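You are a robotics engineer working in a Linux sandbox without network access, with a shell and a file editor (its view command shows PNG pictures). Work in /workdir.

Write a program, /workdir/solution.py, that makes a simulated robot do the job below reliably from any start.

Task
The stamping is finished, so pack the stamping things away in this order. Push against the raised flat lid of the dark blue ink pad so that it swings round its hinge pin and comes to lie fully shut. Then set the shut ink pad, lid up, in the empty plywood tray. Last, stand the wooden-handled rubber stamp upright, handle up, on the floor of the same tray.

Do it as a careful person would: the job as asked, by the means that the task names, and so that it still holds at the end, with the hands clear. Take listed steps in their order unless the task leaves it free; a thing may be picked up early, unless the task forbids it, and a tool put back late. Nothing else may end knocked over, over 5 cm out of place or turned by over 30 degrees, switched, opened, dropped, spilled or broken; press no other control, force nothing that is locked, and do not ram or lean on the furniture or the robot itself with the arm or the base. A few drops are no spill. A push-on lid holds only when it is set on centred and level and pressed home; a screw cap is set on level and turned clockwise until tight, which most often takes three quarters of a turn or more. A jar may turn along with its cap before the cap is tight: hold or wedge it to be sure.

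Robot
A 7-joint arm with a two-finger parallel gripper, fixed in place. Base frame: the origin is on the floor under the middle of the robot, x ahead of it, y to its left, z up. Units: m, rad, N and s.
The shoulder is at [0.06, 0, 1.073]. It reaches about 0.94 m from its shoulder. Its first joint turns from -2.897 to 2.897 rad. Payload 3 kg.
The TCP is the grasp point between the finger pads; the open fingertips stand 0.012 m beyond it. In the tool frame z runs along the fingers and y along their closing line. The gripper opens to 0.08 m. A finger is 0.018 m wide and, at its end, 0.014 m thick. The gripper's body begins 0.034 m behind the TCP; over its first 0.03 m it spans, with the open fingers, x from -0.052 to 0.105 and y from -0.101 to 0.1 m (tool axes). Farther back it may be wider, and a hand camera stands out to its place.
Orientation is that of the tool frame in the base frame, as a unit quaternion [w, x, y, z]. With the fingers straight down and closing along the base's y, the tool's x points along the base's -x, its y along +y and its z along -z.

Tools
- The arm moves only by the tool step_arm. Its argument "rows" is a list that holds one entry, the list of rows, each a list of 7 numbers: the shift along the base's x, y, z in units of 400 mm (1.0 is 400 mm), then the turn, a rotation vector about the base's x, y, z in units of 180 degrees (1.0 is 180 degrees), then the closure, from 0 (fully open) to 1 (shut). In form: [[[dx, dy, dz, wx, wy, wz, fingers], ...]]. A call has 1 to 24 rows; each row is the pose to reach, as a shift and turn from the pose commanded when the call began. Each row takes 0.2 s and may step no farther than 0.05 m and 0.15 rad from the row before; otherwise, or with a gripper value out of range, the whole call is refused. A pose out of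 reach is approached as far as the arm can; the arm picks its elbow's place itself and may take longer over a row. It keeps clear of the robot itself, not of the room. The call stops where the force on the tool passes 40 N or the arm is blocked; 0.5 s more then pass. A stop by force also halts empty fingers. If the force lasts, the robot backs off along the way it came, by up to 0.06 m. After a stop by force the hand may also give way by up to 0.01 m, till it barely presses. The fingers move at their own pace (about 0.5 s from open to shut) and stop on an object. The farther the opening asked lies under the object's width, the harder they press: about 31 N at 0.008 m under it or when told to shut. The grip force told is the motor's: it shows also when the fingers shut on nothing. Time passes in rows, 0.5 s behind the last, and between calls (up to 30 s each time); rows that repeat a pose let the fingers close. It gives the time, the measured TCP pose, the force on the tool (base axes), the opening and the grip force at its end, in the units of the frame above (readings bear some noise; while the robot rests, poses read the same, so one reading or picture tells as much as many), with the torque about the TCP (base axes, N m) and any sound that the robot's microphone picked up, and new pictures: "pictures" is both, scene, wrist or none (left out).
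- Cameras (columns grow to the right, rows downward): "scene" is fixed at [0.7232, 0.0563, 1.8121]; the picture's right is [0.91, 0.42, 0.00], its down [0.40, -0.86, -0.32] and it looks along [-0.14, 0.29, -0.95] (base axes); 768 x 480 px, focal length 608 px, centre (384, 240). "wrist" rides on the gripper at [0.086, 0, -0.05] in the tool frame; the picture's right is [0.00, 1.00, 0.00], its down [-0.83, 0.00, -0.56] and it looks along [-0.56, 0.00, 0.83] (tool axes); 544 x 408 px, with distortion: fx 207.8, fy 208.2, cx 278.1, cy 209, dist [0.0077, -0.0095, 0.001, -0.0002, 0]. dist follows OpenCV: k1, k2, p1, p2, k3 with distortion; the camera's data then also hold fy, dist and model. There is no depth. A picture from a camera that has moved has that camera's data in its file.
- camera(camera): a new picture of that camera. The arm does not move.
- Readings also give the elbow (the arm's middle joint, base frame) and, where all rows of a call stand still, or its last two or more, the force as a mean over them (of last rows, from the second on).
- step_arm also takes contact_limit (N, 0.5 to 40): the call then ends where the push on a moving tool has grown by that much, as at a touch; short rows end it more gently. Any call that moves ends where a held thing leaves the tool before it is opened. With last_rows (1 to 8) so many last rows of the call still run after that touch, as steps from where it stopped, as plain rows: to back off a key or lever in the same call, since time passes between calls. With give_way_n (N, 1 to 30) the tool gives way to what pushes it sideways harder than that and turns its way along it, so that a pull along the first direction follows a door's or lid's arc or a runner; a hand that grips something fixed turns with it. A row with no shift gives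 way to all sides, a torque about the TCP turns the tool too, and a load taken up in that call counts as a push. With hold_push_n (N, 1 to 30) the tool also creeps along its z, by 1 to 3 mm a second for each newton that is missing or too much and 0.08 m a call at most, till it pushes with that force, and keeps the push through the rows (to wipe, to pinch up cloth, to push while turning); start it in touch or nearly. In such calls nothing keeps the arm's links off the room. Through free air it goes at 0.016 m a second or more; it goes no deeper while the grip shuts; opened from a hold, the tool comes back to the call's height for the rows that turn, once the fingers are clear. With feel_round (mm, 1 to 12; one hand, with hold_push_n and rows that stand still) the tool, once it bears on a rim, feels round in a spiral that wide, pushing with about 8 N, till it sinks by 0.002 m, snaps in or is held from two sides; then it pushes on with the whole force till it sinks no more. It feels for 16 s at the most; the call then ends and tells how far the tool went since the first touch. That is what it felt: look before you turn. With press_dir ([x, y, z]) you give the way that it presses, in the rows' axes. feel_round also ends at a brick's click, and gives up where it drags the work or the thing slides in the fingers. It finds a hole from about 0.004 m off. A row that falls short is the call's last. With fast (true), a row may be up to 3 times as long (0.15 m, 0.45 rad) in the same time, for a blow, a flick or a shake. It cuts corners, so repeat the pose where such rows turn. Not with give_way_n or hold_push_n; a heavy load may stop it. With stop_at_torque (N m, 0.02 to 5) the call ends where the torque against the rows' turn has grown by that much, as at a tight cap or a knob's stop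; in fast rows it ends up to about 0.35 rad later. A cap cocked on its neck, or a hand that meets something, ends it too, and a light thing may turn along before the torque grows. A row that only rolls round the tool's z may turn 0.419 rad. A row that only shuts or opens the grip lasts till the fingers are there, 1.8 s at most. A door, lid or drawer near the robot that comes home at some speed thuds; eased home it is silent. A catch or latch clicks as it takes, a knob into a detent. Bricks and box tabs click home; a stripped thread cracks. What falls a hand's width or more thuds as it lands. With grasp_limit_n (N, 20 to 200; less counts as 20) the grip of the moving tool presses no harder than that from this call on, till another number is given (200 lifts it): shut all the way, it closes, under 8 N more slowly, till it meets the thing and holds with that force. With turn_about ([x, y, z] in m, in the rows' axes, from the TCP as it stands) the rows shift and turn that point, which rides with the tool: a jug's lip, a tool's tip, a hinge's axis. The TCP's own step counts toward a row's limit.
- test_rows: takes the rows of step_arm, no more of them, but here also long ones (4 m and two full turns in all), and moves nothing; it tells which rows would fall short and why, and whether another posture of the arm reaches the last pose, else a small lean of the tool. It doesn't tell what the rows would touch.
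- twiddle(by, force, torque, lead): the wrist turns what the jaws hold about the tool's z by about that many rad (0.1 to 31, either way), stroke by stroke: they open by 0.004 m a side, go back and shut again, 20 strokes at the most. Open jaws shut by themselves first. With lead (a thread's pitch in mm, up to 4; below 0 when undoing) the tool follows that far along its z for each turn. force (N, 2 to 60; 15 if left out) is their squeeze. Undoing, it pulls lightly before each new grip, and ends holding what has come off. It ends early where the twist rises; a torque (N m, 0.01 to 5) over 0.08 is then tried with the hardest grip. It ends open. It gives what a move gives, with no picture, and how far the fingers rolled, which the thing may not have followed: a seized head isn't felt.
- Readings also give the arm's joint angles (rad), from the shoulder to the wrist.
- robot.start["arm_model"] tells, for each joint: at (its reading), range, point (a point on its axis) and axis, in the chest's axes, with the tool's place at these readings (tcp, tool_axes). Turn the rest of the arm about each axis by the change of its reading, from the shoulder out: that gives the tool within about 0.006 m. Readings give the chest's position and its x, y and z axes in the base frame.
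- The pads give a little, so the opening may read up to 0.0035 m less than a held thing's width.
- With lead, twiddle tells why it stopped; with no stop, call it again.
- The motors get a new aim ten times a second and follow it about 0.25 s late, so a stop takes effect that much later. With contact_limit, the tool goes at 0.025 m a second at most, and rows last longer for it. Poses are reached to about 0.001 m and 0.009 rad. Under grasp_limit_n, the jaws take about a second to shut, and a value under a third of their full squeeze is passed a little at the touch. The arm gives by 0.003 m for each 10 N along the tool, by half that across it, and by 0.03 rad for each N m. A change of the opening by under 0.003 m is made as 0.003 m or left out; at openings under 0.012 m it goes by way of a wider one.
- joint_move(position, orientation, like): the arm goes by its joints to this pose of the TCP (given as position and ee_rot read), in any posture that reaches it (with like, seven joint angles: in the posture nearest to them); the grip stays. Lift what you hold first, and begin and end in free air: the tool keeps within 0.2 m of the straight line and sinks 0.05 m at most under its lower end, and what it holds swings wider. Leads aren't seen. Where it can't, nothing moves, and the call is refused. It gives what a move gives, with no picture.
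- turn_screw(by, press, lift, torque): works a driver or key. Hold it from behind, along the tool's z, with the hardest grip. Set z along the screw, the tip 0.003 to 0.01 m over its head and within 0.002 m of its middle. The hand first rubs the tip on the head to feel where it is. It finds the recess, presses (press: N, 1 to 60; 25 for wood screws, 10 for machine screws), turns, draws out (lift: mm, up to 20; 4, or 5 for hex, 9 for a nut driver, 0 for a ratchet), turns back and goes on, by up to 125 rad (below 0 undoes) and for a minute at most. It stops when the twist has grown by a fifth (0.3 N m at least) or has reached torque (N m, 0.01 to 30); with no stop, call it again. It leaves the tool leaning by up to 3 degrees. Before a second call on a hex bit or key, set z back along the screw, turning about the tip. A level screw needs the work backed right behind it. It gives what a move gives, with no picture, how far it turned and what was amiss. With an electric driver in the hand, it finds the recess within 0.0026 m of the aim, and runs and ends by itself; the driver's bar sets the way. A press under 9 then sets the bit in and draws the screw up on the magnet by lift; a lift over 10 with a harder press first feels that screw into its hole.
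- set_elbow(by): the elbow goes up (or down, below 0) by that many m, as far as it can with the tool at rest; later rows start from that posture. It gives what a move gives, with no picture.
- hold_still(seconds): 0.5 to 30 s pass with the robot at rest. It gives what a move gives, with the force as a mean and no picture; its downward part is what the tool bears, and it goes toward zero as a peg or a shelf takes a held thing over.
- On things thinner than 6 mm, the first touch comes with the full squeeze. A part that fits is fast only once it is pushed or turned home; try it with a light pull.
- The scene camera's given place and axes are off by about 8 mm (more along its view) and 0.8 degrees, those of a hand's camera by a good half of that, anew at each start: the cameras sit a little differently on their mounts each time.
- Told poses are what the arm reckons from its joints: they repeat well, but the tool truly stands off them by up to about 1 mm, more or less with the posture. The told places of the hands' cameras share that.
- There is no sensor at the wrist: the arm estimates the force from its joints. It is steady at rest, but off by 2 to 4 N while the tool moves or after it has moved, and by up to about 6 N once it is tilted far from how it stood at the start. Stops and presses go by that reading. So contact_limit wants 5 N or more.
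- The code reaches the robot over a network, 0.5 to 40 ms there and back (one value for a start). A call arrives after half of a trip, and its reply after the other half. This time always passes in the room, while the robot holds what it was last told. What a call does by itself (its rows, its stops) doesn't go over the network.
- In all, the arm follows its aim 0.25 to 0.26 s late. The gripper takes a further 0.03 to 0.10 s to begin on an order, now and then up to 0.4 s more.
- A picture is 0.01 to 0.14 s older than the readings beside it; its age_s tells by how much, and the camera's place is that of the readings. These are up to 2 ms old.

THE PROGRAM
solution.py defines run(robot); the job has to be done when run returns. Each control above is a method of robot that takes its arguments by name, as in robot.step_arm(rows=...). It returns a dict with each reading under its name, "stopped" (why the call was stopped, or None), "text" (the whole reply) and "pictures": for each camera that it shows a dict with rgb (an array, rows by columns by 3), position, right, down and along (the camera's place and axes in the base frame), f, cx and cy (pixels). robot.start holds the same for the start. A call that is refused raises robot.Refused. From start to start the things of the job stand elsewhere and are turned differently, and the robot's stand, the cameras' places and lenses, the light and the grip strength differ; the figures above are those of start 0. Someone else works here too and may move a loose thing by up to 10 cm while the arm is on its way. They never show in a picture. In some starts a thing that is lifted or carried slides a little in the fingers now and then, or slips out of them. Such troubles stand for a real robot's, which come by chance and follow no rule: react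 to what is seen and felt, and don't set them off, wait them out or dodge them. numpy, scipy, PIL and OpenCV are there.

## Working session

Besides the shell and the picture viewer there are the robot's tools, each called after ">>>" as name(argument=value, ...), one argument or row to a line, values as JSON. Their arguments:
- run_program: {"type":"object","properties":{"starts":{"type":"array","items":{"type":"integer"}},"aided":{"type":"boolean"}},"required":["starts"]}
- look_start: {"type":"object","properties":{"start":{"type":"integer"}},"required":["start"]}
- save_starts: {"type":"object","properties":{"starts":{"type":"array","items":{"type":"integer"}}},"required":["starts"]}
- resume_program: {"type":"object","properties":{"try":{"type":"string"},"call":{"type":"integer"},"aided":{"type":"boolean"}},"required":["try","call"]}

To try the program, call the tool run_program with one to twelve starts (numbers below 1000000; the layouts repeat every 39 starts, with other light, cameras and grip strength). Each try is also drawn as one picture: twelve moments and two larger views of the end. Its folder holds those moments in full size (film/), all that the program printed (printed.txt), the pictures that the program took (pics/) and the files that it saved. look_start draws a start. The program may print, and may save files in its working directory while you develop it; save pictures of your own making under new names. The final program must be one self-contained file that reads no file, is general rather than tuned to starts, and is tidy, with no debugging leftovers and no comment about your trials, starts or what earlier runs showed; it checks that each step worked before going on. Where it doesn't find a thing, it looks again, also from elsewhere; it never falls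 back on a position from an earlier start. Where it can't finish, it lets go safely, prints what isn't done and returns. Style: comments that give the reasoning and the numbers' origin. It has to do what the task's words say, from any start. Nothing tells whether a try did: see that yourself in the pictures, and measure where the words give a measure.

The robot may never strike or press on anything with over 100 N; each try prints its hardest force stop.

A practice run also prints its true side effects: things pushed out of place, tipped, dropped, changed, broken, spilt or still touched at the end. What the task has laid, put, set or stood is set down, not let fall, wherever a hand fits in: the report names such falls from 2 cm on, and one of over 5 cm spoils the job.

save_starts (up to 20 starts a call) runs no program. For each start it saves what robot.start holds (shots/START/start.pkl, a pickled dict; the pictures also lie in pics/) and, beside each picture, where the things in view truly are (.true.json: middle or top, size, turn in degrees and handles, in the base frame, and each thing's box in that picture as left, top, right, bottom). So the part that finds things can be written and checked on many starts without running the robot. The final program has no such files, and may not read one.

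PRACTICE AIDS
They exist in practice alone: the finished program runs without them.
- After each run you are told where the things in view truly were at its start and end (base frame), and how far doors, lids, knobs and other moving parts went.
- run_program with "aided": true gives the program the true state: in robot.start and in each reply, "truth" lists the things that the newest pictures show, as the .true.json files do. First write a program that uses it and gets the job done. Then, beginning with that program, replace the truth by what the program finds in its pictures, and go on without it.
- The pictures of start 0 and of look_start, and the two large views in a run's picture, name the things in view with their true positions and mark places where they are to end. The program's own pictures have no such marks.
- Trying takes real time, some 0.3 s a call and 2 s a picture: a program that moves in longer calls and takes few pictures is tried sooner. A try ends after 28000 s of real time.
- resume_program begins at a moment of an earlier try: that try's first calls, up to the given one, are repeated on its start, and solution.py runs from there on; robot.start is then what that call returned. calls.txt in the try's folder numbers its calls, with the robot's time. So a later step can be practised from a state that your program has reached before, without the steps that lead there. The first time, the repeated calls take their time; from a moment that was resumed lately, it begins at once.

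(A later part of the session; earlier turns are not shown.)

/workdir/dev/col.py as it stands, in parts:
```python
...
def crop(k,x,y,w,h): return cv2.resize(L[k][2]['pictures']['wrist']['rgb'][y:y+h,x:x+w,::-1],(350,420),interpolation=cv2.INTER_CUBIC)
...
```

>>> run_program(
  starts=[2003,2006,2009,2012,2013,2017,2019,2022,2028,2032],
)

```text
start 2003: the program ran to its end; ended at 156 s after 106 calls; force stops 0; side effects: none; picture: runs/017_start2003/film.png
truly, at the start (base frame, m): lid of the ink pad middle [0.768, 0.134, 0.806], turned to 105.0 degrees (shut 0.0, open 180.0); ink pad middle [0.722, 0.148, 0.767], turned -106.0 degrees; plywood tray top [0.409, 0.469, 0.765], turned -72.0 degrees; rubber stamp middle [0.64, 0.288, 0.795], turned -149.0 degrees; plywood tray middle [0.409, 0.469, 0.771], turned -72.0 degrees; padauk pipe bowl middle [0.622, 0.598, 0.776], turned -130.0 degrees; oblong dish middle [0.653, 0.589, 0.769], turned -43.0 degrees; pat of beeswax middle [0.704, 0.524, 0.769], turned -80.0 degrees; padauk pipe stem middle [0.693, 0.582, 0.776], turned 131.0 degrees
truly, at the end (base frame, m): lid of the ink pad middle [0.421, 0.435, 0.781], turned to -0.0 degrees (shut 0.0, open 180.0); ink pad middle [0.421, 0.435, 0.772], turned -72.0 degrees; plywood tray top [0.409, 0.469, 0.765], turned -72.0 degrees; rubber stamp middle [0.395, 0.526, 0.8], turned -162.0 degrees; plywood tray middle [0.409, 0.469, 0.771], turned -72.0 degrees; padauk pipe bowl middle [0.622, 0.598, 0.776], turned -130.0 degrees; oblong dish middle [0.653, 0.589, 0.769], turned -43.0 degrees; pat of beeswax middle [0.704, 0.524, 0.769], turned -80.0 degrees; padauk pipe stem middle [0.693, 0.582, 0.776], turned 131.0 degrees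; rubber ring middle [0.502, 0.743, 0.785]; bloodwood pipe stem middle [0.489, 0.754, 0.794], turned 18.0 degrees; paper towel middle [0.658, 0.636, 0.76], its own corners [[0.382, 0.714, 0.761], [0.735, 0.361, 0.762], [0.933, 0.559, 0.763], [0.58, 0.912, 0.76]], 100% lying open; bloodwood pipe bowl middle [0.489, 0.754, 0.778], turned 18.0 degrees; blue polishing cloth middle [0.672, 0.643, 0.773], its own corners [[0.636, 0.635, 0.767], [0.678, 0.609, 0.77], [0.703, 0.648, 0.765], [0.665, 0.678, 0.768]], 94% lying open; rubber ring middle [0.56, 0.769, 0.785]; walnut pipe stem middle [0.55, 0.781, 0.795], turned 10.0 degrees
truly, parts that move: lid of the ink pad turns from 0 (shut) to 180 (open) degrees: 105 at the start, -0 to 105 on the way, -0 at the end; switch of the buffer turns from -12 (shut) to 12 (open) degrees: -12 at the start, -12 to -12 on the way, -12 at the end; wheels of the buffer turns from 0 (shut) to 360 (open) degrees: 0 at the start, 0 to 0 on the way, 0 at the end
Trouble: the lid has come ajar in the fingers.
Trouble: the lid has come ajar in the fingers.
Packed away.

start 2006: the program ran to its end; ended at 108 s after 75 calls; force stops 0; side effects: none; picture: runs/017_start2006/film.png
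truly, at the start (base frame, m): lid of the ink pad middle [0.349, 0.677, 0.806], turned to 105.0 degrees (shut 0.0, open 180.0); ink pad middle [0.394, 0.661, 0.767], turned 70.0 degrees; plywood tray top [0.14, 0.59, 0.765], turned 150.0 degrees; rubber stamp middle [0.345, 0.536, 0.795], turned 52.0 degrees; plywood tray middle [0.14, 0.59, 0.771], turned 150.0 degrees
truly, at the end (base frame, m): lid of the ink pad middle [0.172, 0.572, 0.781], turned to -0.0 degrees (shut 0.0, open 180.0); ink pad middle [0.172, 0.572, 0.772], turned -30.0 degrees; plywood tray top [0.14, 0.59, 0.765], turned 150.0 degrees; rubber stamp middle [0.09, 0.624, 0.8], turned 60.0 degrees; plywood tray middle [0.14, 0.59, 0.771], turned 150.0 degrees; pat of beeswax middle [0.127, 0.869, 0.769], turned -35.0 degrees; padauk pipe bowl middle [0.017, 0.863, 0.776], turned -85.0 degrees; oblong dish middle [0.045, 0.878, 0.769], turned 2.0 degrees; padauk pipe stem middle [0.078, 0.902, 0.776], turned 176.0 degrees; paper towel middle [0.015, 0.915, 0.76], its own corners [[-0.235, 0.775, 0.761], [0.265, 0.775, 0.762], [0.265, 1.055, 0.763], [-0.235, 1.055, 0.76]], 100% lying open
truly, parts that move: lid of the ink pad turns from 0 (shut) to 180 (open) degrees: 105 at the start, -0 to 105 on the way, -0 at the end; left eye shield of the buffer turns from 0 (shut) to 95 (open) degrees: -0 at the start, -0 to -0 on the way, -0 at the end; switch of the buffer turns from -12 (shut) to 12 (open) degrees: -12 at the start, -12 to -12 on the way, -12 at the end
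Packed away.

start 2009: the program ran to its end; ended at 123 s after 78 calls; force stops 0; side effects: none; picture: runs/017_start2009/film.png
truly, at the start (base frame, m): lid of the ink pad middle [0.787, 0.218, 0.806], turned to 105.0 degrees (shut 0.0, open 180.0); ink pad middle [0.739, 0.221, 0.767], turned -93.0 degrees; plywood tray top [0.184, 0.622, 0.765], turned -71.0 degrees; rubber stamp middle [0.51, 0.394, 0.795], turned -5.0 degrees
truly, at the end (base frame, m): lid of the ink pad middle [0.195, 0.589, 0.781], turned to -0.0 degrees (shut 0.0, open 180.0); ink pad middle [0.195, 0.589, 0.772], turned -72.0 degrees; plywood tray top [0.184, 0.622, 0.765], turned -71.0 degrees; rubber stamp middle [0.168, 0.681, 0.8], turned 18.0 degrees; plywood tray middle [0.184, 0.622, 0.771], turned -71.0 degrees; padauk pipe bowl middle [0.48, 0.739, 0.776], turned -130.0 degrees; oblong dish middle [0.511, 0.731, 0.769], turned -43.0 degrees; pat of beeswax middle [0.563, 0.666, 0.769], turned -80.0 degrees; padauk pipe stem middle [0.552, 0.723, 0.776], turned 131.0 degrees; paper towel middle [0.516, 0.778, 0.76], its own corners [[0.24, 0.856, 0.761], [0.594, 0.502, 0.762], [0.792, 0.7, 0.763], [0.438, 1.054, 0.76]], 100% lying open
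truly, parts that move: lid of the ink pad turns from 0 (shut) to 180 (open) degrees: 105 at the start, -0 to 105.1 on the way, -0 at the end; switch of the buffer turns from -12 (shut) to 12 (open) degrees: -12 at the start, -12 to -12 on the way, -12 at the end; wheels of the buffer turns from 0 (shut) to 360 (open) degrees: 0 at the start, 0 to 0 on the way, 0 at the end; left eye shield of the buffer turns from 0 (shut) to 95 (open) degrees: -0 at the start, -0 to -0 on the way, -0 at the end
Packed away.

start 2012: the program ran to its end; ended at 196 s after 130 calls; force stops 0; side effects: none; picture: runs/017_start2012/film.png
truly, at the start (base frame, m): lid of the ink pad middle [0.496, 0.633, 0.806], turned to 105.0 degrees (shut 0.0, open 180.0); ink pad middle [0.504, 0.585, 0.767], turned 9.0 degrees; plywood tray top [-0.001, 0.647, 0.765], turned 41.0 degrees; rubber stamp middle [0.178, 0.637, 0.795], turned -130.0 degrees
truly, at the end (base frame, m): lid of the ink pad middle [-0.028, 0.627, 0.781], turned to -0.0 degrees (shut 0.0, open 180.0); ink pad middle [-0.028, 0.627, 0.772], turned 42.0 degrees; plywood tray top [-0.002, 0.648, 0.765], turned 41.0 degrees; rubber stamp middle [0.051, 0.689, 0.8], turned -49.0 degrees; plywood tray middle [-0.002, 0.648, 0.771], turned 41.0 degrees; padauk pipe bowl middle [0.067, 0.863, 0.776], turned -85.0 degrees; bloodwood pipe stem middle [-0.137, 0.879, 0.794], turned 63.0 degrees; rubber ring middle [-0.12, 0.88, 0.785]; bloodwood pipe bowl middle [-0.137, 0.879, 0.778], turned 63.0 degrees; oblong dish middle [0.095, 0.878, 0.769], turned 2.0 degrees; walnut pipe stem middle [-0.113, 0.941, 0.795], turned 55.0 degrees; rubber ring middle [-0.097, 0.94, 0.785]; paper towel middle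 [0.065, 0.915, 0.76], its own corners [[-0.185, 0.775, 0.761], [0.315, 0.775, 0.762], [0.315, 1.055, 0.763], [-0.185, 1.055, 0.76]], 100% lying open; padauk pipe stem middle [0.128, 0.901, 0.776], turned 176.0 degrees; blue polishing cloth middle [0.07, 0.93, 0.773], its own corners [[0.051, 0.899, 0.767], [0.098, 0.91, 0.77], [0.089, 0.956, 0.765], [0.041, 0.949, 0.768]], 94% lying open; pat of beeswax middle [0.177, 0.869, 0.769], turned -35.0 degrees
truly, parts that move: lid of the ink pad turns from 0 (shut) to 180 (open) degrees: 105 at the start, -0 to 105 on the way, -0 at the end; switch of the buffer turns from -12 (shut) to 12 (open) degrees: -12 at the start, -12 to -12 on the way, -12 at the end; left eye shield of the buffer turns from 0 (shut) to 95 (open) degrees: -0 at the start, -0 to -0 on the way, -0 at the end; wheels of the buffer turns from 0 (shut) to 360 (open) degrees: 0 at the start, 0 to 0 on the way, 0 at the end
Trouble: the pad slipped out of the fingers.
Packed away.

start 2013: the program ran to its end; ended at 124 s after 76 calls; force stops 0; side effects: none; picture: runs/017_start2013/film.png
truly, at the start (base frame, m): lid of the ink pad middle [0.746, 0.202, 0.806], turned to 105.0 degrees (shut 0.0, open 180.0); ink pad middle [0.747, 0.153, 0.767], turned 0.0 degrees; plywood tray top [0.1, 0.66, 0.765], turned -50.0 degrees; rubber stamp middle [0.389, 0.404, 0.795], turned 0.0 degrees; pat of beeswax middle [0.492, 0.666, 0.769], turned -80.0 degrees; lid middle [0.679, 0.573, 0.78], turned -33.0 degrees; tin of paste wax middle [0.679, 0.573, 0.77], turned -33.0 degrees; bar of buffing compound middle [0.75, 0.481, 0.771], turned -31.0 degrees; padauk pipe stem middle [0.481, 0.723, 0.776], turned 131.0 degrees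; padauk pipe bowl middle [0.41, 0.739, 0.776], turned -130.0 degrees; oblong dish middle [0.441, 0.731, 0.769], turned -43.0 degrees
truly, at the end (base frame, m): lid of the ink pad middle [0.123, 0.632, 0.781], turned to -0.0 degrees (shut 0.0, open 180.0); ink pad middle [0.123, 0.632, 0.772], turned 129.0 degrees; plywood tray top [0.1, 0.66, 0.765], turned -50.0 degrees; rubber stamp middle [0.065, 0.706, 0.8], turned 41.0 degrees; plywood tray middle [0.1, 0.66, 0.771], turned -50.0 degrees; bloodwood pipe stem middle [0.277, 0.895, 0.794], turned 18.0 degrees; rubber ring middle [0.29, 0.884, 0.785]; padauk pipe bowl middle [0.41, 0.739, 0.776], turned -130.0 degrees; bloodwood pipe bowl middle [0.277, 0.895, 0.778], turned 18.0 degrees; oblong dish middle [0.441, 0.731, 0.769], turned -43.0 degrees; walnut pipe stem middle [0.338, 0.922, 0.795], turned 10.0 degrees; walnut pipe bowl middle [0.338, 0.922, 0.779], turned 10.0 degrees; paper towel middle [0.445, 0.778, 0.76], its own corners [[0.17, 0.856, 0.761], [0.523, 0.502, 0.762], [0.721, 0.7, 0.763], [0.368, 1.054, 0.76]], 100% lying open; padauk pipe stem middle [0.481, 0.723, 0.776], turned 131.0 degrees; blue polishing cloth middle [0.46, 0.784, 0.773], its own corners [[0.424, 0.777, 0.767], [0.466, 0.751, 0.77], [0.491, 0.79, 0.765], [0.452, 0.819, 0.768]], 94% lying open; pat of beeswax middle [0.492, 0.666, 0.769], turned -80.0 degrees
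truly, parts that move: lid of the ink pad turns from 0 (shut) to 180 (open) degrees: 105 at the start, -0 to 105 on the way, -0 at the end; switch of the buffer turns from -12 (shut) to 12 (open) degrees: -12 at the start, -12 to -12 on the way, -12 at the end; right eye shield of the buffer turns from 0 (shut) to 95 (open) degrees: -0 at the start, -0 to -0 on the way, -0 at the end; wheels of the buffer turns from 0 (shut) to 360 (open) degrees: 0 at the start, 0 to 0 on the way, 0 at the end; left eye shield of the buffer turns from 0 (shut) to 95 (open) degrees: -0 at the start, -0 to -0 on the way, -0 at the end
Packed away.

start 2017: the program ran to its end; ended at 300 s after 190 calls; force stops 0; side effects: none; picture: runs/017_start2017/film.png
truly, at the start (base frame, m): lid of the ink pad middle [0.382, 0.66, 0.806], turned to 105.0 degrees (shut 0.0, open 180.0); ink pad middle [0.391, 0.613, 0.767], turned 11.0 degrees; plywood tray top [0.023, 0.596, 0.765], turned -131.0 degrees; rubber stamp middle [0.404, 0.536, 0.795], turned 8.0 degrees; plywood tray middle [0.023, 0.596, 0.771], turned -131.0 degrees; padauk pipe bowl middle [0.017, 0.813, 0.776], turned -85.0 degrees; pat of beeswax middle [0.127, 0.819, 0.769], turned -35.0 degrees; oblong dish middle [0.045, 0.828, 0.769], turned 2.0 degrees; padauk pipe stem middle [0.078, 0.851, 0.776], turned 176.0 degrees; paper towel middle [0.015, 0.865, 0.76], its own corners [[-0.235, 0.725, 0.761], [0.265, 0.725, 0.762], [0.265, 1.005, 0.763], [-0.235, 1.005, 0.76]], 100% lying open; blue polishing cloth middle [0.02, 0.88, 0.773], its own corners [[0.001, 0.849, 0.767], [0.048, 0.86, 0.77], [0.039, 0.906, 0.765], [-0.009, 0.899, 0.768]], 94% lying open
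truly, at the end (base frame, m): lid of the ink pad middle [0.0, 0.57, 0.781], turned to -0.0 degrees (shut 0.0, open 180.0); ink pad middle [0.0, 0.57, 0.772], turned 49.0 degrees; plywood tray top [0.023, 0.596, 0.765], turned -131.0 degrees; rubber stamp middle [0.066, 0.642, 0.8], turned -41.0 degrees; plywood tray middle [0.023, 0.596, 0.771], turned -131.0 degrees; padauk pipe bowl middle [0.017, 0.813, 0.776], turned -85.0 degrees; oblong dish middle [0.045, 0.828, 0.769], turned 2.0 degrees; pat of beeswax middle [0.127, 0.819, 0.769], turned -35.0 degrees; padauk pipe stem middle [0.078, 0.851, 0.776], turned 176.0 degrees; rubber ring middle [-0.17, 0.83, 0.785]; bloodwood pipe stem middle [-0.187, 0.829, 0.794], turned 63.0 degrees; paper towel middle [0.015, 0.865, 0.76], its own corners [[-0.235, 0.725, 0.761], [0.265, 0.725, 0.762], [0.265, 1.005, 0.763], [-0.235, 1.005, 0.76]], 100% lying open; blue polishing cloth middle [0.02, 0.88, 0.773], its own corners [[0.001, 0.849, 0.767], [0.048, 0.86, 0.77], [0.039, 0.906, 0.765], [-0.009, 0.899, 0.768]], 94% lying open; bloodwood pipe bowl middle [-0.187, 0.829, 0.778], turned 63.0 degrees; rubber ring middle [-0.147, 0.89, 0.785]; walnut pipe stem middle [-0.163, 0.891, 0.795], turned 55.0 degrees
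truly, parts that move: lid of the ink pad turns from 0 (shut) to 180 (open) degrees: 105 at the start, -0 to 105 on the way, -0 at the end; left eye shield of the buffer turns from 0 (shut) to 95 (open) degrees: -0 at the start, -0 to -0 on the way, -0 at the end; switch of the buffer turns from -12 (shut) to 12 (open) degrees: -12 at the start, -12 to -12 on the way, -12 at the end; wheels of the buffer turns from 0 (shut) to 360 (open) degrees: 0 at the start, 0 to 0 on the way, 0 at the end
Trouble: the pad slipped out of the fingers.
Trouble: the stamp slipped out of the fingers.
Trouble: something is no longer where it was.
Packed away.

start 2019: the program ran to its end; ended at 121 s after 76 calls; force stops 0; side effects: none; picture: runs/017_start2019/film.png
truly, at the start (base frame, m): lid of the ink pad middle [0.65, 0.164, 0.806], turned to 105.0 degrees (shut 0.0, open 180.0); ink pad middle [0.631, 0.12, 0.767], turned -23.0 degrees; plywood tray top [0.359, 0.437, 0.765], turned 143.0 degrees; rubber stamp middle [0.794, 0.159, 0.795], turned 69.0 degrees; plywood tray middle [0.359, 0.437, 0.771], turned 143.0 degrees
truly, at the end (base frame, m): lid of the ink pad middle [0.389, 0.417, 0.781], turned to -0.0 degrees (shut 0.0, open 180.0); ink pad middle [0.389, 0.417, 0.772], turned -37.0 degrees; plywood tray top [0.359, 0.437, 0.765], turned 143.0 degrees; rubber stamp middle [0.315, 0.475, 0.8], turned 54.0 degrees; plywood tray middle [0.359, 0.437, 0.771], turned 143.0 degrees; padauk pipe bowl middle [0.622, 0.598, 0.776], turned -130.0 degrees; oblong dish middle [0.653, 0.589, 0.769], turned -43.0 degrees; pat of beeswax middle [0.704, 0.524, 0.769], turned -80.0 degrees; rubber ring middle [0.502, 0.743, 0.785]; bloodwood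 pipe stem middle [0.489, 0.754, 0.794], turned 18.0 degrees; padauk pipe stem middle [0.693, 0.582, 0.776], turned 131.0 degrees; bloodwood pipe bowl middle [0.489, 0.754, 0.778], turned 18.0 degrees; paper towel middle [0.658, 0.636, 0.76], its own corners [[0.382, 0.714, 0.761], [0.735, 0.361, 0.762], [0.933, 0.559, 0.763], [0.58, 0.912, 0.76]], 100% lying open; blue polishing cloth middle [0.672, 0.643, 0.773], its own corners [[0.636, 0.635, 0.767], [0.678, 0.609, 0.77], [0.703, 0.648, 0.765], [0.665, 0.678, 0.768]], 94% lying open; rubber ring middle [0.56, 0.769, 0.785]; walnut pipe stem middle [0.55, 0.781, 0.795], turned 10.0 degrees
truly, parts that move: lid of the ink pad turns from 0 (shut) to 180 (open) degrees: 105 at the start, -0 to 105 on the way, -0 at the end
Packed away.

start 2022: the program ran to its end; ended at 175 s after 112 calls; force stops 0; side effects: none; picture: runs/017_start2022/film.png
truly, at the start (base frame, m): lid of the ink pad middle [0.555, 0.73, 0.806], turned to 105.0 degrees (shut 0.0, open 180.0); ink pad middle [0.582, 0.689, 0.767], turned 33.0 degrees; plywood tray top [0.093, 0.638, 0.765], turned -34.0 degrees; rubber stamp middle [0.319, 0.63, 0.795], turned 15.0 degrees; plywood tray middle [0.093, 0.638, 0.771], turned -34.0 degrees
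truly, at the end (base frame, m): lid of the ink pad middle [0.125, 0.618, 0.781], turned to -0.0 degrees (shut 0.0, open 180.0); ink pad middle [0.125, 0.618, 0.772], turned 145.0 degrees; plywood tray top [0.093, 0.638, 0.765], turned -34.0 degrees; rubber stamp middle [0.046, 0.675, 0.8], turned 55.0 degrees; plywood tray middle [0.093, 0.638, 0.771], turned -34.0 degrees; pat of beeswax middle [0.127, 0.869, 0.769], turned -35.0 degrees; padauk pipe bowl middle [0.017, 0.863, 0.776], turned -85.0 degrees; oblong dish middle [0.045, 0.878, 0.769], turned 2.0 degrees; padauk pipe stem middle [0.078, 0.902, 0.776], turned 176.0 degrees; paper towel middle [0.015, 0.915, 0.76], its own corners [[-0.235, 0.775, 0.761], [0.265, 0.775, 0.762], [0.265, 1.055, 0.763], [-0.235, 1.055, 0.76]], 100% lying open; blue polishing cloth middle [0.02, 0.93, 0.773], its own corners [[0.001, 0.899, 0.767], [0.048, 0.91, 0.77], [0.039, 0.956, 0.765], [-0.009, 0.949, 0.768]], 94% lying open; rubber ring middle [0.064, 0.959, 0.762]; lid middle [0.325, 0.935, 0.78], turned 12.0 degrees; rubber ring middle [0.079, 0.982, 0.762]; tin of paste wax middle [0.325, 0.935, 0.77], turned 12.0 degrees
truly, parts that move: lid of the ink pad turns from 0 (shut) to 180 (open) degrees: 105 at the start, -0 to 105 on the way, -0 at the end; switch of the buffer turns from -12 (shut) to 12 (open) degrees: -12 at the start, -12 to -12 on the way, -12 at the end; wheels of the buffer turns from 0 (shut) to 360 (open) degrees: 0 at the start, 0 to 0 on the way, 0 at the end; right eye shield of the buffer turns from 0 (shut) to 95 (open) degrees: -0 at the start, -0 to -0 on the way, -0 at the end
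Packed away.

start 2028: the program ran to its end; ended at 136 s after 84 calls; force stops 0; side effects: none; picture: runs/017_start2028/film.png
truly, at the start (base frame, m): lid of the ink pad middle [0.911, 0.201, 0.806], turned to 105.0 degrees (shut 0.0, open 180.0); ink pad middle [0.863, 0.192, 0.767], turned -79.0 degrees; plywood tray top [0.432, 0.52, 0.765], turned 95.0 degrees; rubber stamp middle [0.75, 0.29, 0.795], turned 73.0 degrees; plywood tray middle [0.432, 0.52, 0.771], turned 95.0 degrees; padauk pipe bowl middle [0.657, 0.634, 0.776], turned -130.0 degrees; oblong dish middle [0.688, 0.625, 0.769], turned -43.0 degrees; pat of beeswax middle [0.739, 0.56, 0.769], turned -80.0 degrees
truly, at the end (base frame, m): lid of the ink pad middle [0.436, 0.485, 0.781], turned to -0.0 degrees (shut 0.0, open 180.0); ink pad middle [0.436, 0.485, 0.772], turned -85.0 degrees; plywood tray top [0.432, 0.52, 0.765], turned 95.0 degrees; rubber stamp middle [0.43, 0.58, 0.8], turned -176.0 degrees; plywood tray middle [0.432, 0.52, 0.771], turned 95.0 degrees; oblong dish middle [0.688, 0.625, 0.769], turned -43.0 degrees; pat of beeswax middle [0.739, 0.56, 0.769], turned -80.0 degrees; paper towel middle [0.693, 0.672, 0.76], its own corners [[0.417, 0.75, 0.761], [0.771, 0.396, 0.762], [0.968, 0.594, 0.763], [0.615, 0.948, 0.76]], 100% lying open
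truly, parts that move: lid of the ink pad turns from 0 (shut) to 180 (open) degrees: 105 at the start, -0 to 105 on the way, -0 at the end; switch of the buffer turns from -12 (shut) to 12 (open) degrees: -12 at the start, -12 to -12 on the way, -12 at the end; wheels of the buffer turns from 0 (shut) to 360 (open) degrees: 0 at the start, 0 to 0 on the way, 0 at the end
Packed away.

start 2032: the program ran to its end; ended at 133 s after 84 calls; force stops 0; side effects: none; picture: runs/017_start2032/film.png
truly, at the start (base frame, m): lid of the ink pad middle [0.646, 0.18, 0.806], turned to 105.0 degrees (shut 0.0, open 180.0); ink pad middle [0.635, 0.133, 0.767], turned -13.0 degrees; plywood tray top [0.284, 0.549, 0.765], turned 33.0 degrees; rubber stamp middle [0.64, 0.398, 0.795], turned 133.0 degrees; plywood tray middle [0.284, 0.549, 0.771], turned 33.0 degrees; padauk pipe bowl middle [0.586, 0.633, 0.776], turned -130.0 degrees
truly, at the end (base frame, m): lid of the ink pad middle [0.255, 0.53, 0.781], turned to -0.0 degrees (shut 0.0, open 180.0); ink pad middle [0.255, 0.53, 0.772], turned 33.0 degrees; plywood tray top [0.284, 0.549, 0.765], turned 33.0 degrees; rubber stamp middle [0.34, 0.582, 0.8], turned 123.0 degrees; plywood tray middle [0.284, 0.549, 0.771], turned 33.0 degrees; bloodwood pipe stem middle [0.454, 0.789, 0.794], turned 18.0 degrees; rubber ring middle [0.466, 0.778, 0.785]; bloodwood pipe bowl middle [0.454, 0.789, 0.778], turned 18.0 degrees; padauk pipe bowl middle [0.586, 0.633, 0.776], turned -130.0 degrees; walnut pipe stem middle [0.515, 0.816, 0.795], turned 10.0 degrees; rubber ring middle [0.525, 0.804, 0.785]; oblong dish middle [0.617, 0.625, 0.769], turned -43.0 degrees; walnut pipe bowl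 middle [0.515, 0.816, 0.779], turned 10.0 degrees
truly, parts that move: lid of the ink pad turns from 0 (shut) to 180 (open) degrees: 105 at the start, -0 to 105 on the way, -0 at the end; left eye shield of the buffer turns from 0 (shut) to 95 (open) degrees: -0 at the start, -0 to -0 on the way, -0 at the end
Packed away.
```

```bash
cd /workdir; ls runs/017_start2003 runs/017_start2003/film; python3 - <<'E'
from PIL import Image, ImageDraw
import glob
ds=sorted(glob.glob('runs/017_start*'))
W=Image.new('RGB',(5*400,2*300))
for i,d in enumerate(ds):
    im=Image.open(d+'/film.png').convert('RGB')
    c=im.crop((693,600,1227,1000)).resize((400,300))
    ImageDraw.Draw(c).text((4,285),d[-4:],fill=(255,255,0))
    W.paste(c,((i%5)*400,(i//5)*300))
W.save('ends017.png')
E
grep -n "ajar" solution.py
```

```text
runs/017_start2003:
calls.txt
film
film.png
pics
printed.txt
solution.py

runs/017_start2003/film:
00_0s.png
01_8s.png
02_27s.png
03_38s.png
04_51s.png
05_62s.png
06_81s.png
07_95s.png
08_106s.png
09_122s.png
10_144s.png
11_156s.png
1414:            if loose and start[LID] < 0.3:      # a tilt could pass for a lid that is ajar
1540:                self.eyes.doubt("the lid has come ajar in the fingers")
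```

View /workdir/ends017.png

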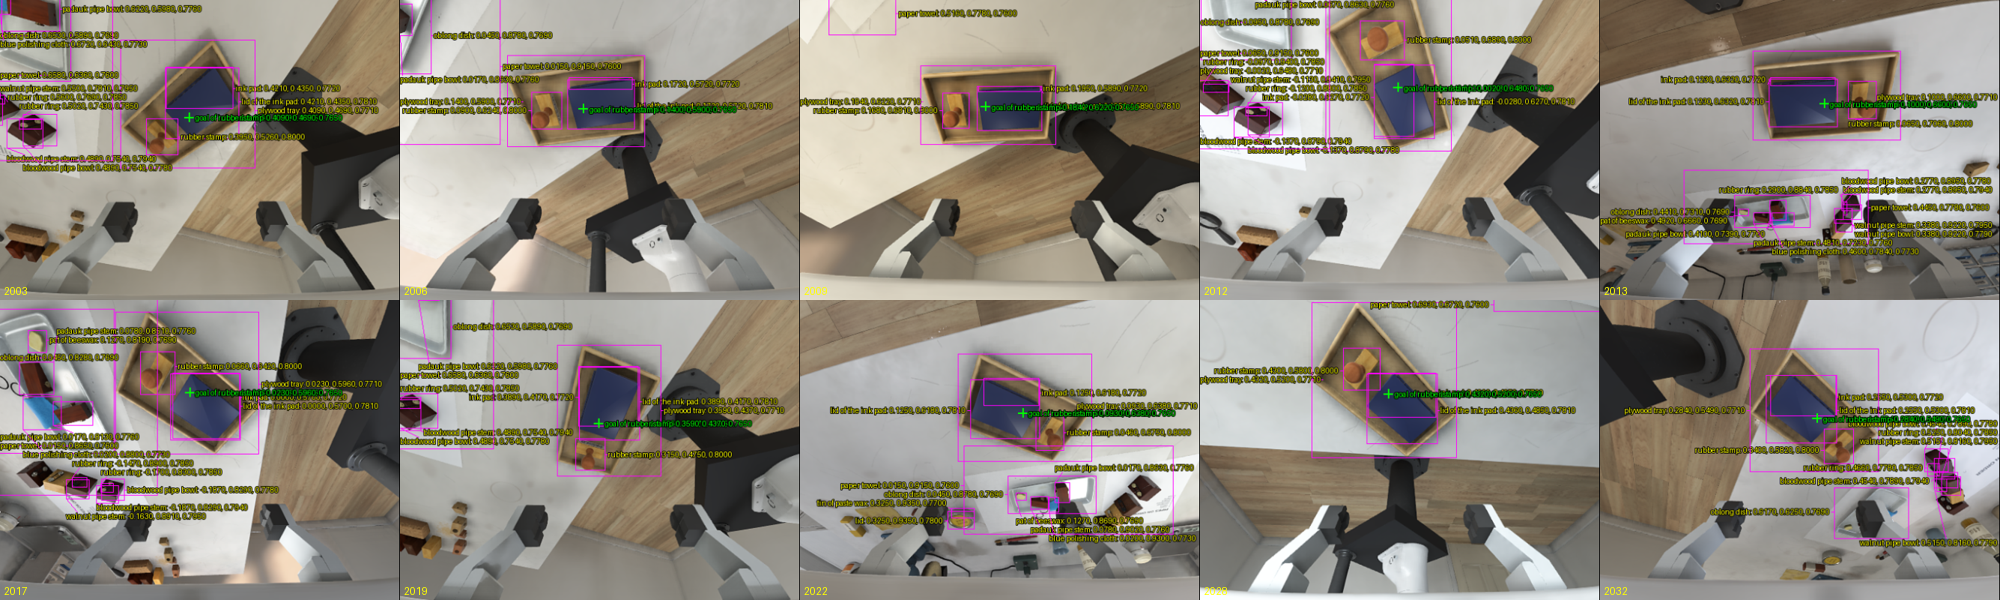

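View /workdir/runs/017_start2003/film.png

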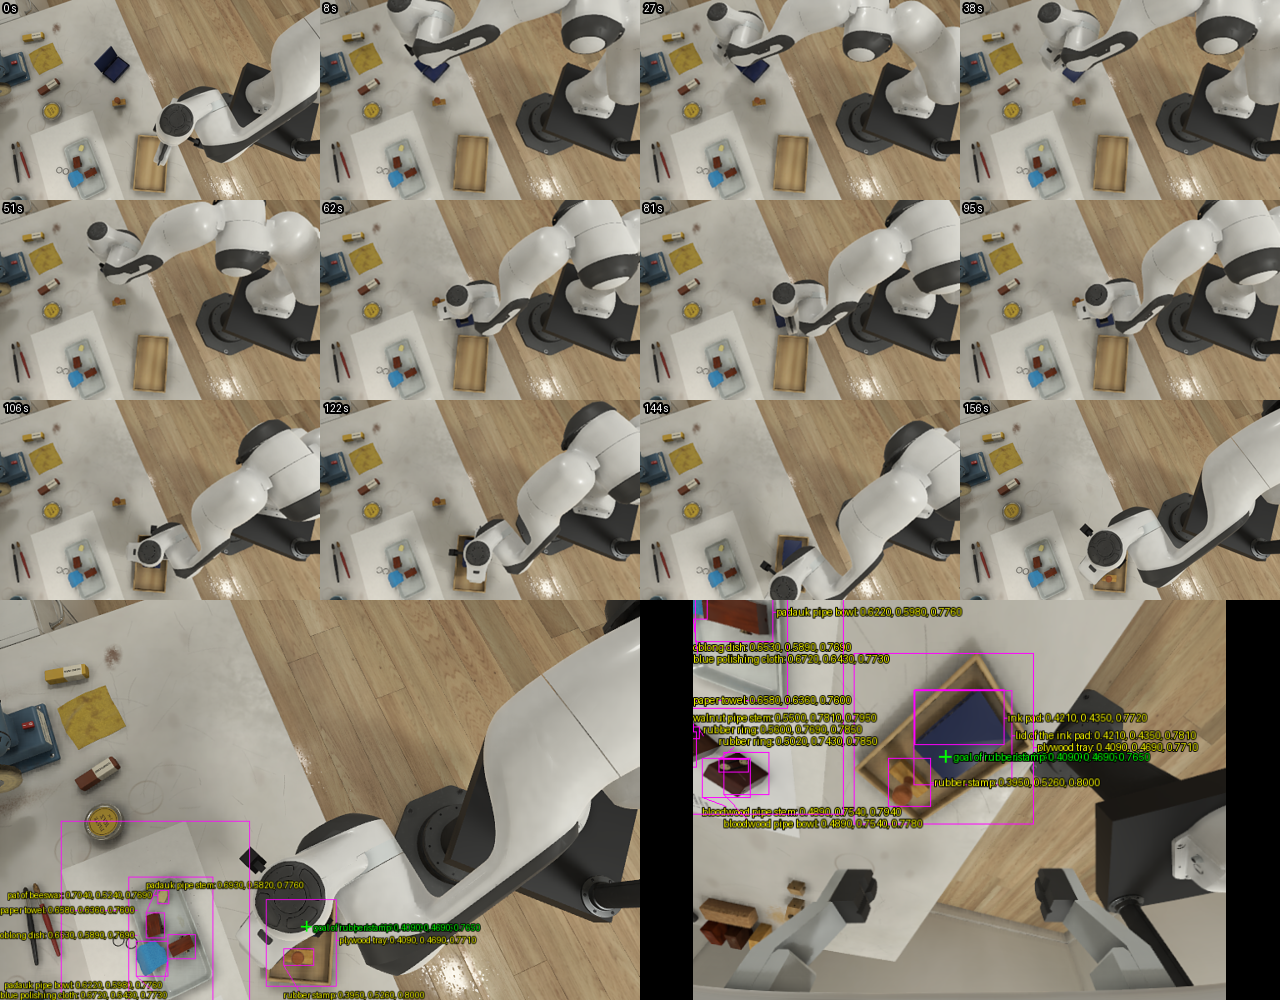

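View /workdir/runs/017_start2017/film.png

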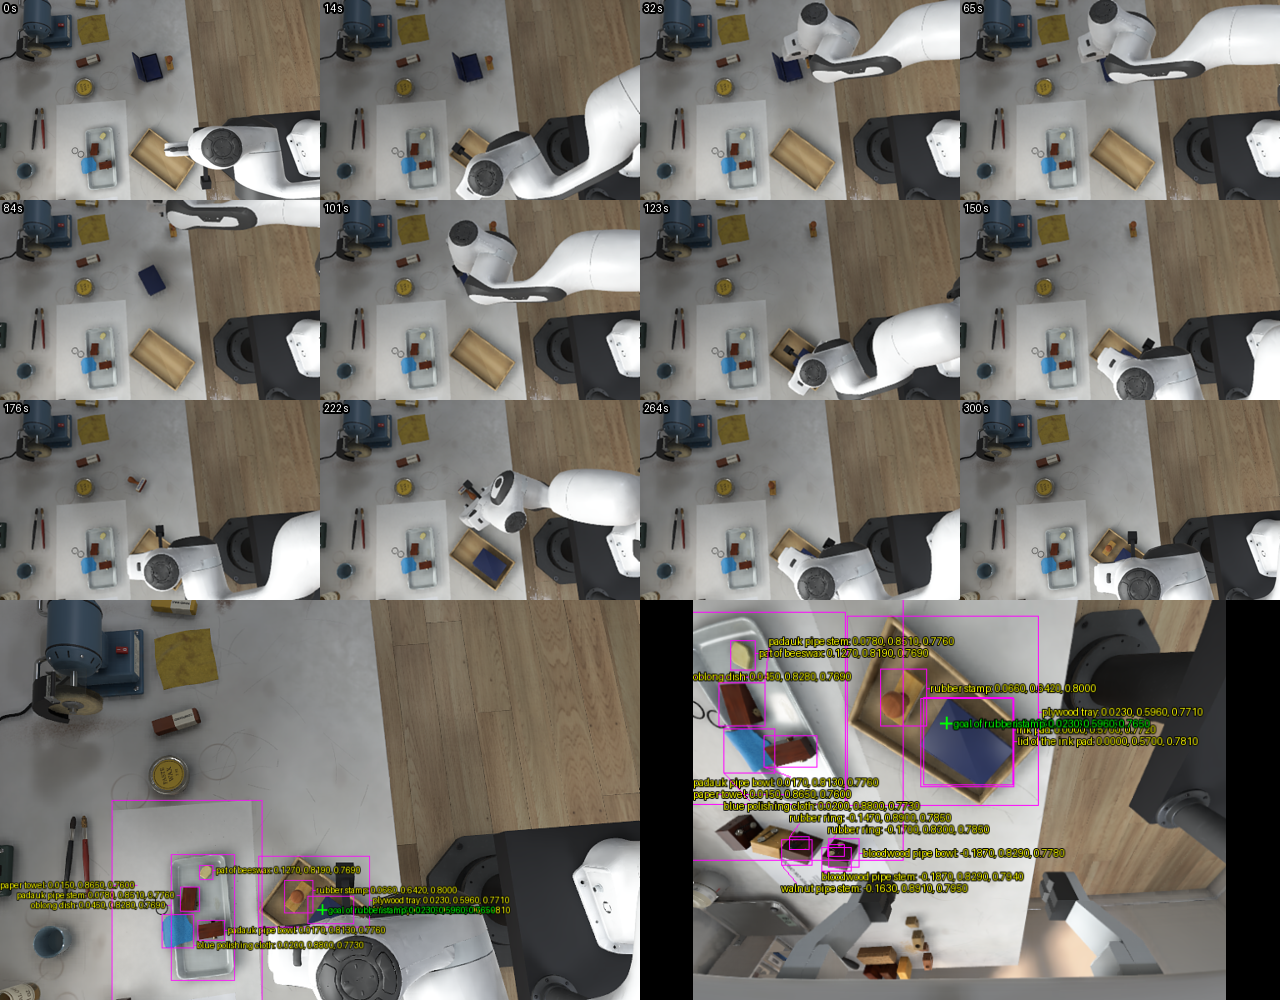

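```bash
cd /workdir; cmp solution.py /tmp/final_016.py && cmp solution.py runs/017_start2003/solution.py && echo unchanged; grep -n -i -E "#.*(start [0-9]|trial|tries |earlier run|debug|todo)" solution.py | head; grep -n "^import\|^from\|print(" solution.py
```

```text
unchanged
9:from collections import Counter
10:from itertools import product
12:import cv2
13:import numpy as np
14:from scipy.spatial.transform import Rotation
849:def footprint(name, step=0.015):
857:    return np.vstack([vertices(name, pose), to_world(pose, footprint(name, 0.004) + 0.003 * UP)])
861:    return min(vertices(name, pose)[:, 2].min(), to_world(pose, footprint(name))[:, 2].min())
1070:                points = to_world(tray, footprint("stamp") @ spin(2, yaw).T + (x, y, 0.01))
1153:    load = np.vstack([placed(footprint(space.name), hold), fingers(GRIP_WIDTH[space.name][1])[:24],
1191:            room.append(space.gap(to_world(poses[-1], footprint("pad") + 0.008 * UP)).min())
1547:        foot = placed(placed(footprint(self.name), self.hold), tool)
1588:                print(f"Trouble: {trouble}.")
1614:                and inset(to_world(pose, footprint(name)), self.things["tray"]) > -0.003)
1743:                print(f"Trouble: {trouble}.")
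1750:        print(f"Giving up: {trouble}.")
1753:    print("Packed away." if done else "Not done: " + "; ".join(job.left_to_do()) + ".")
```

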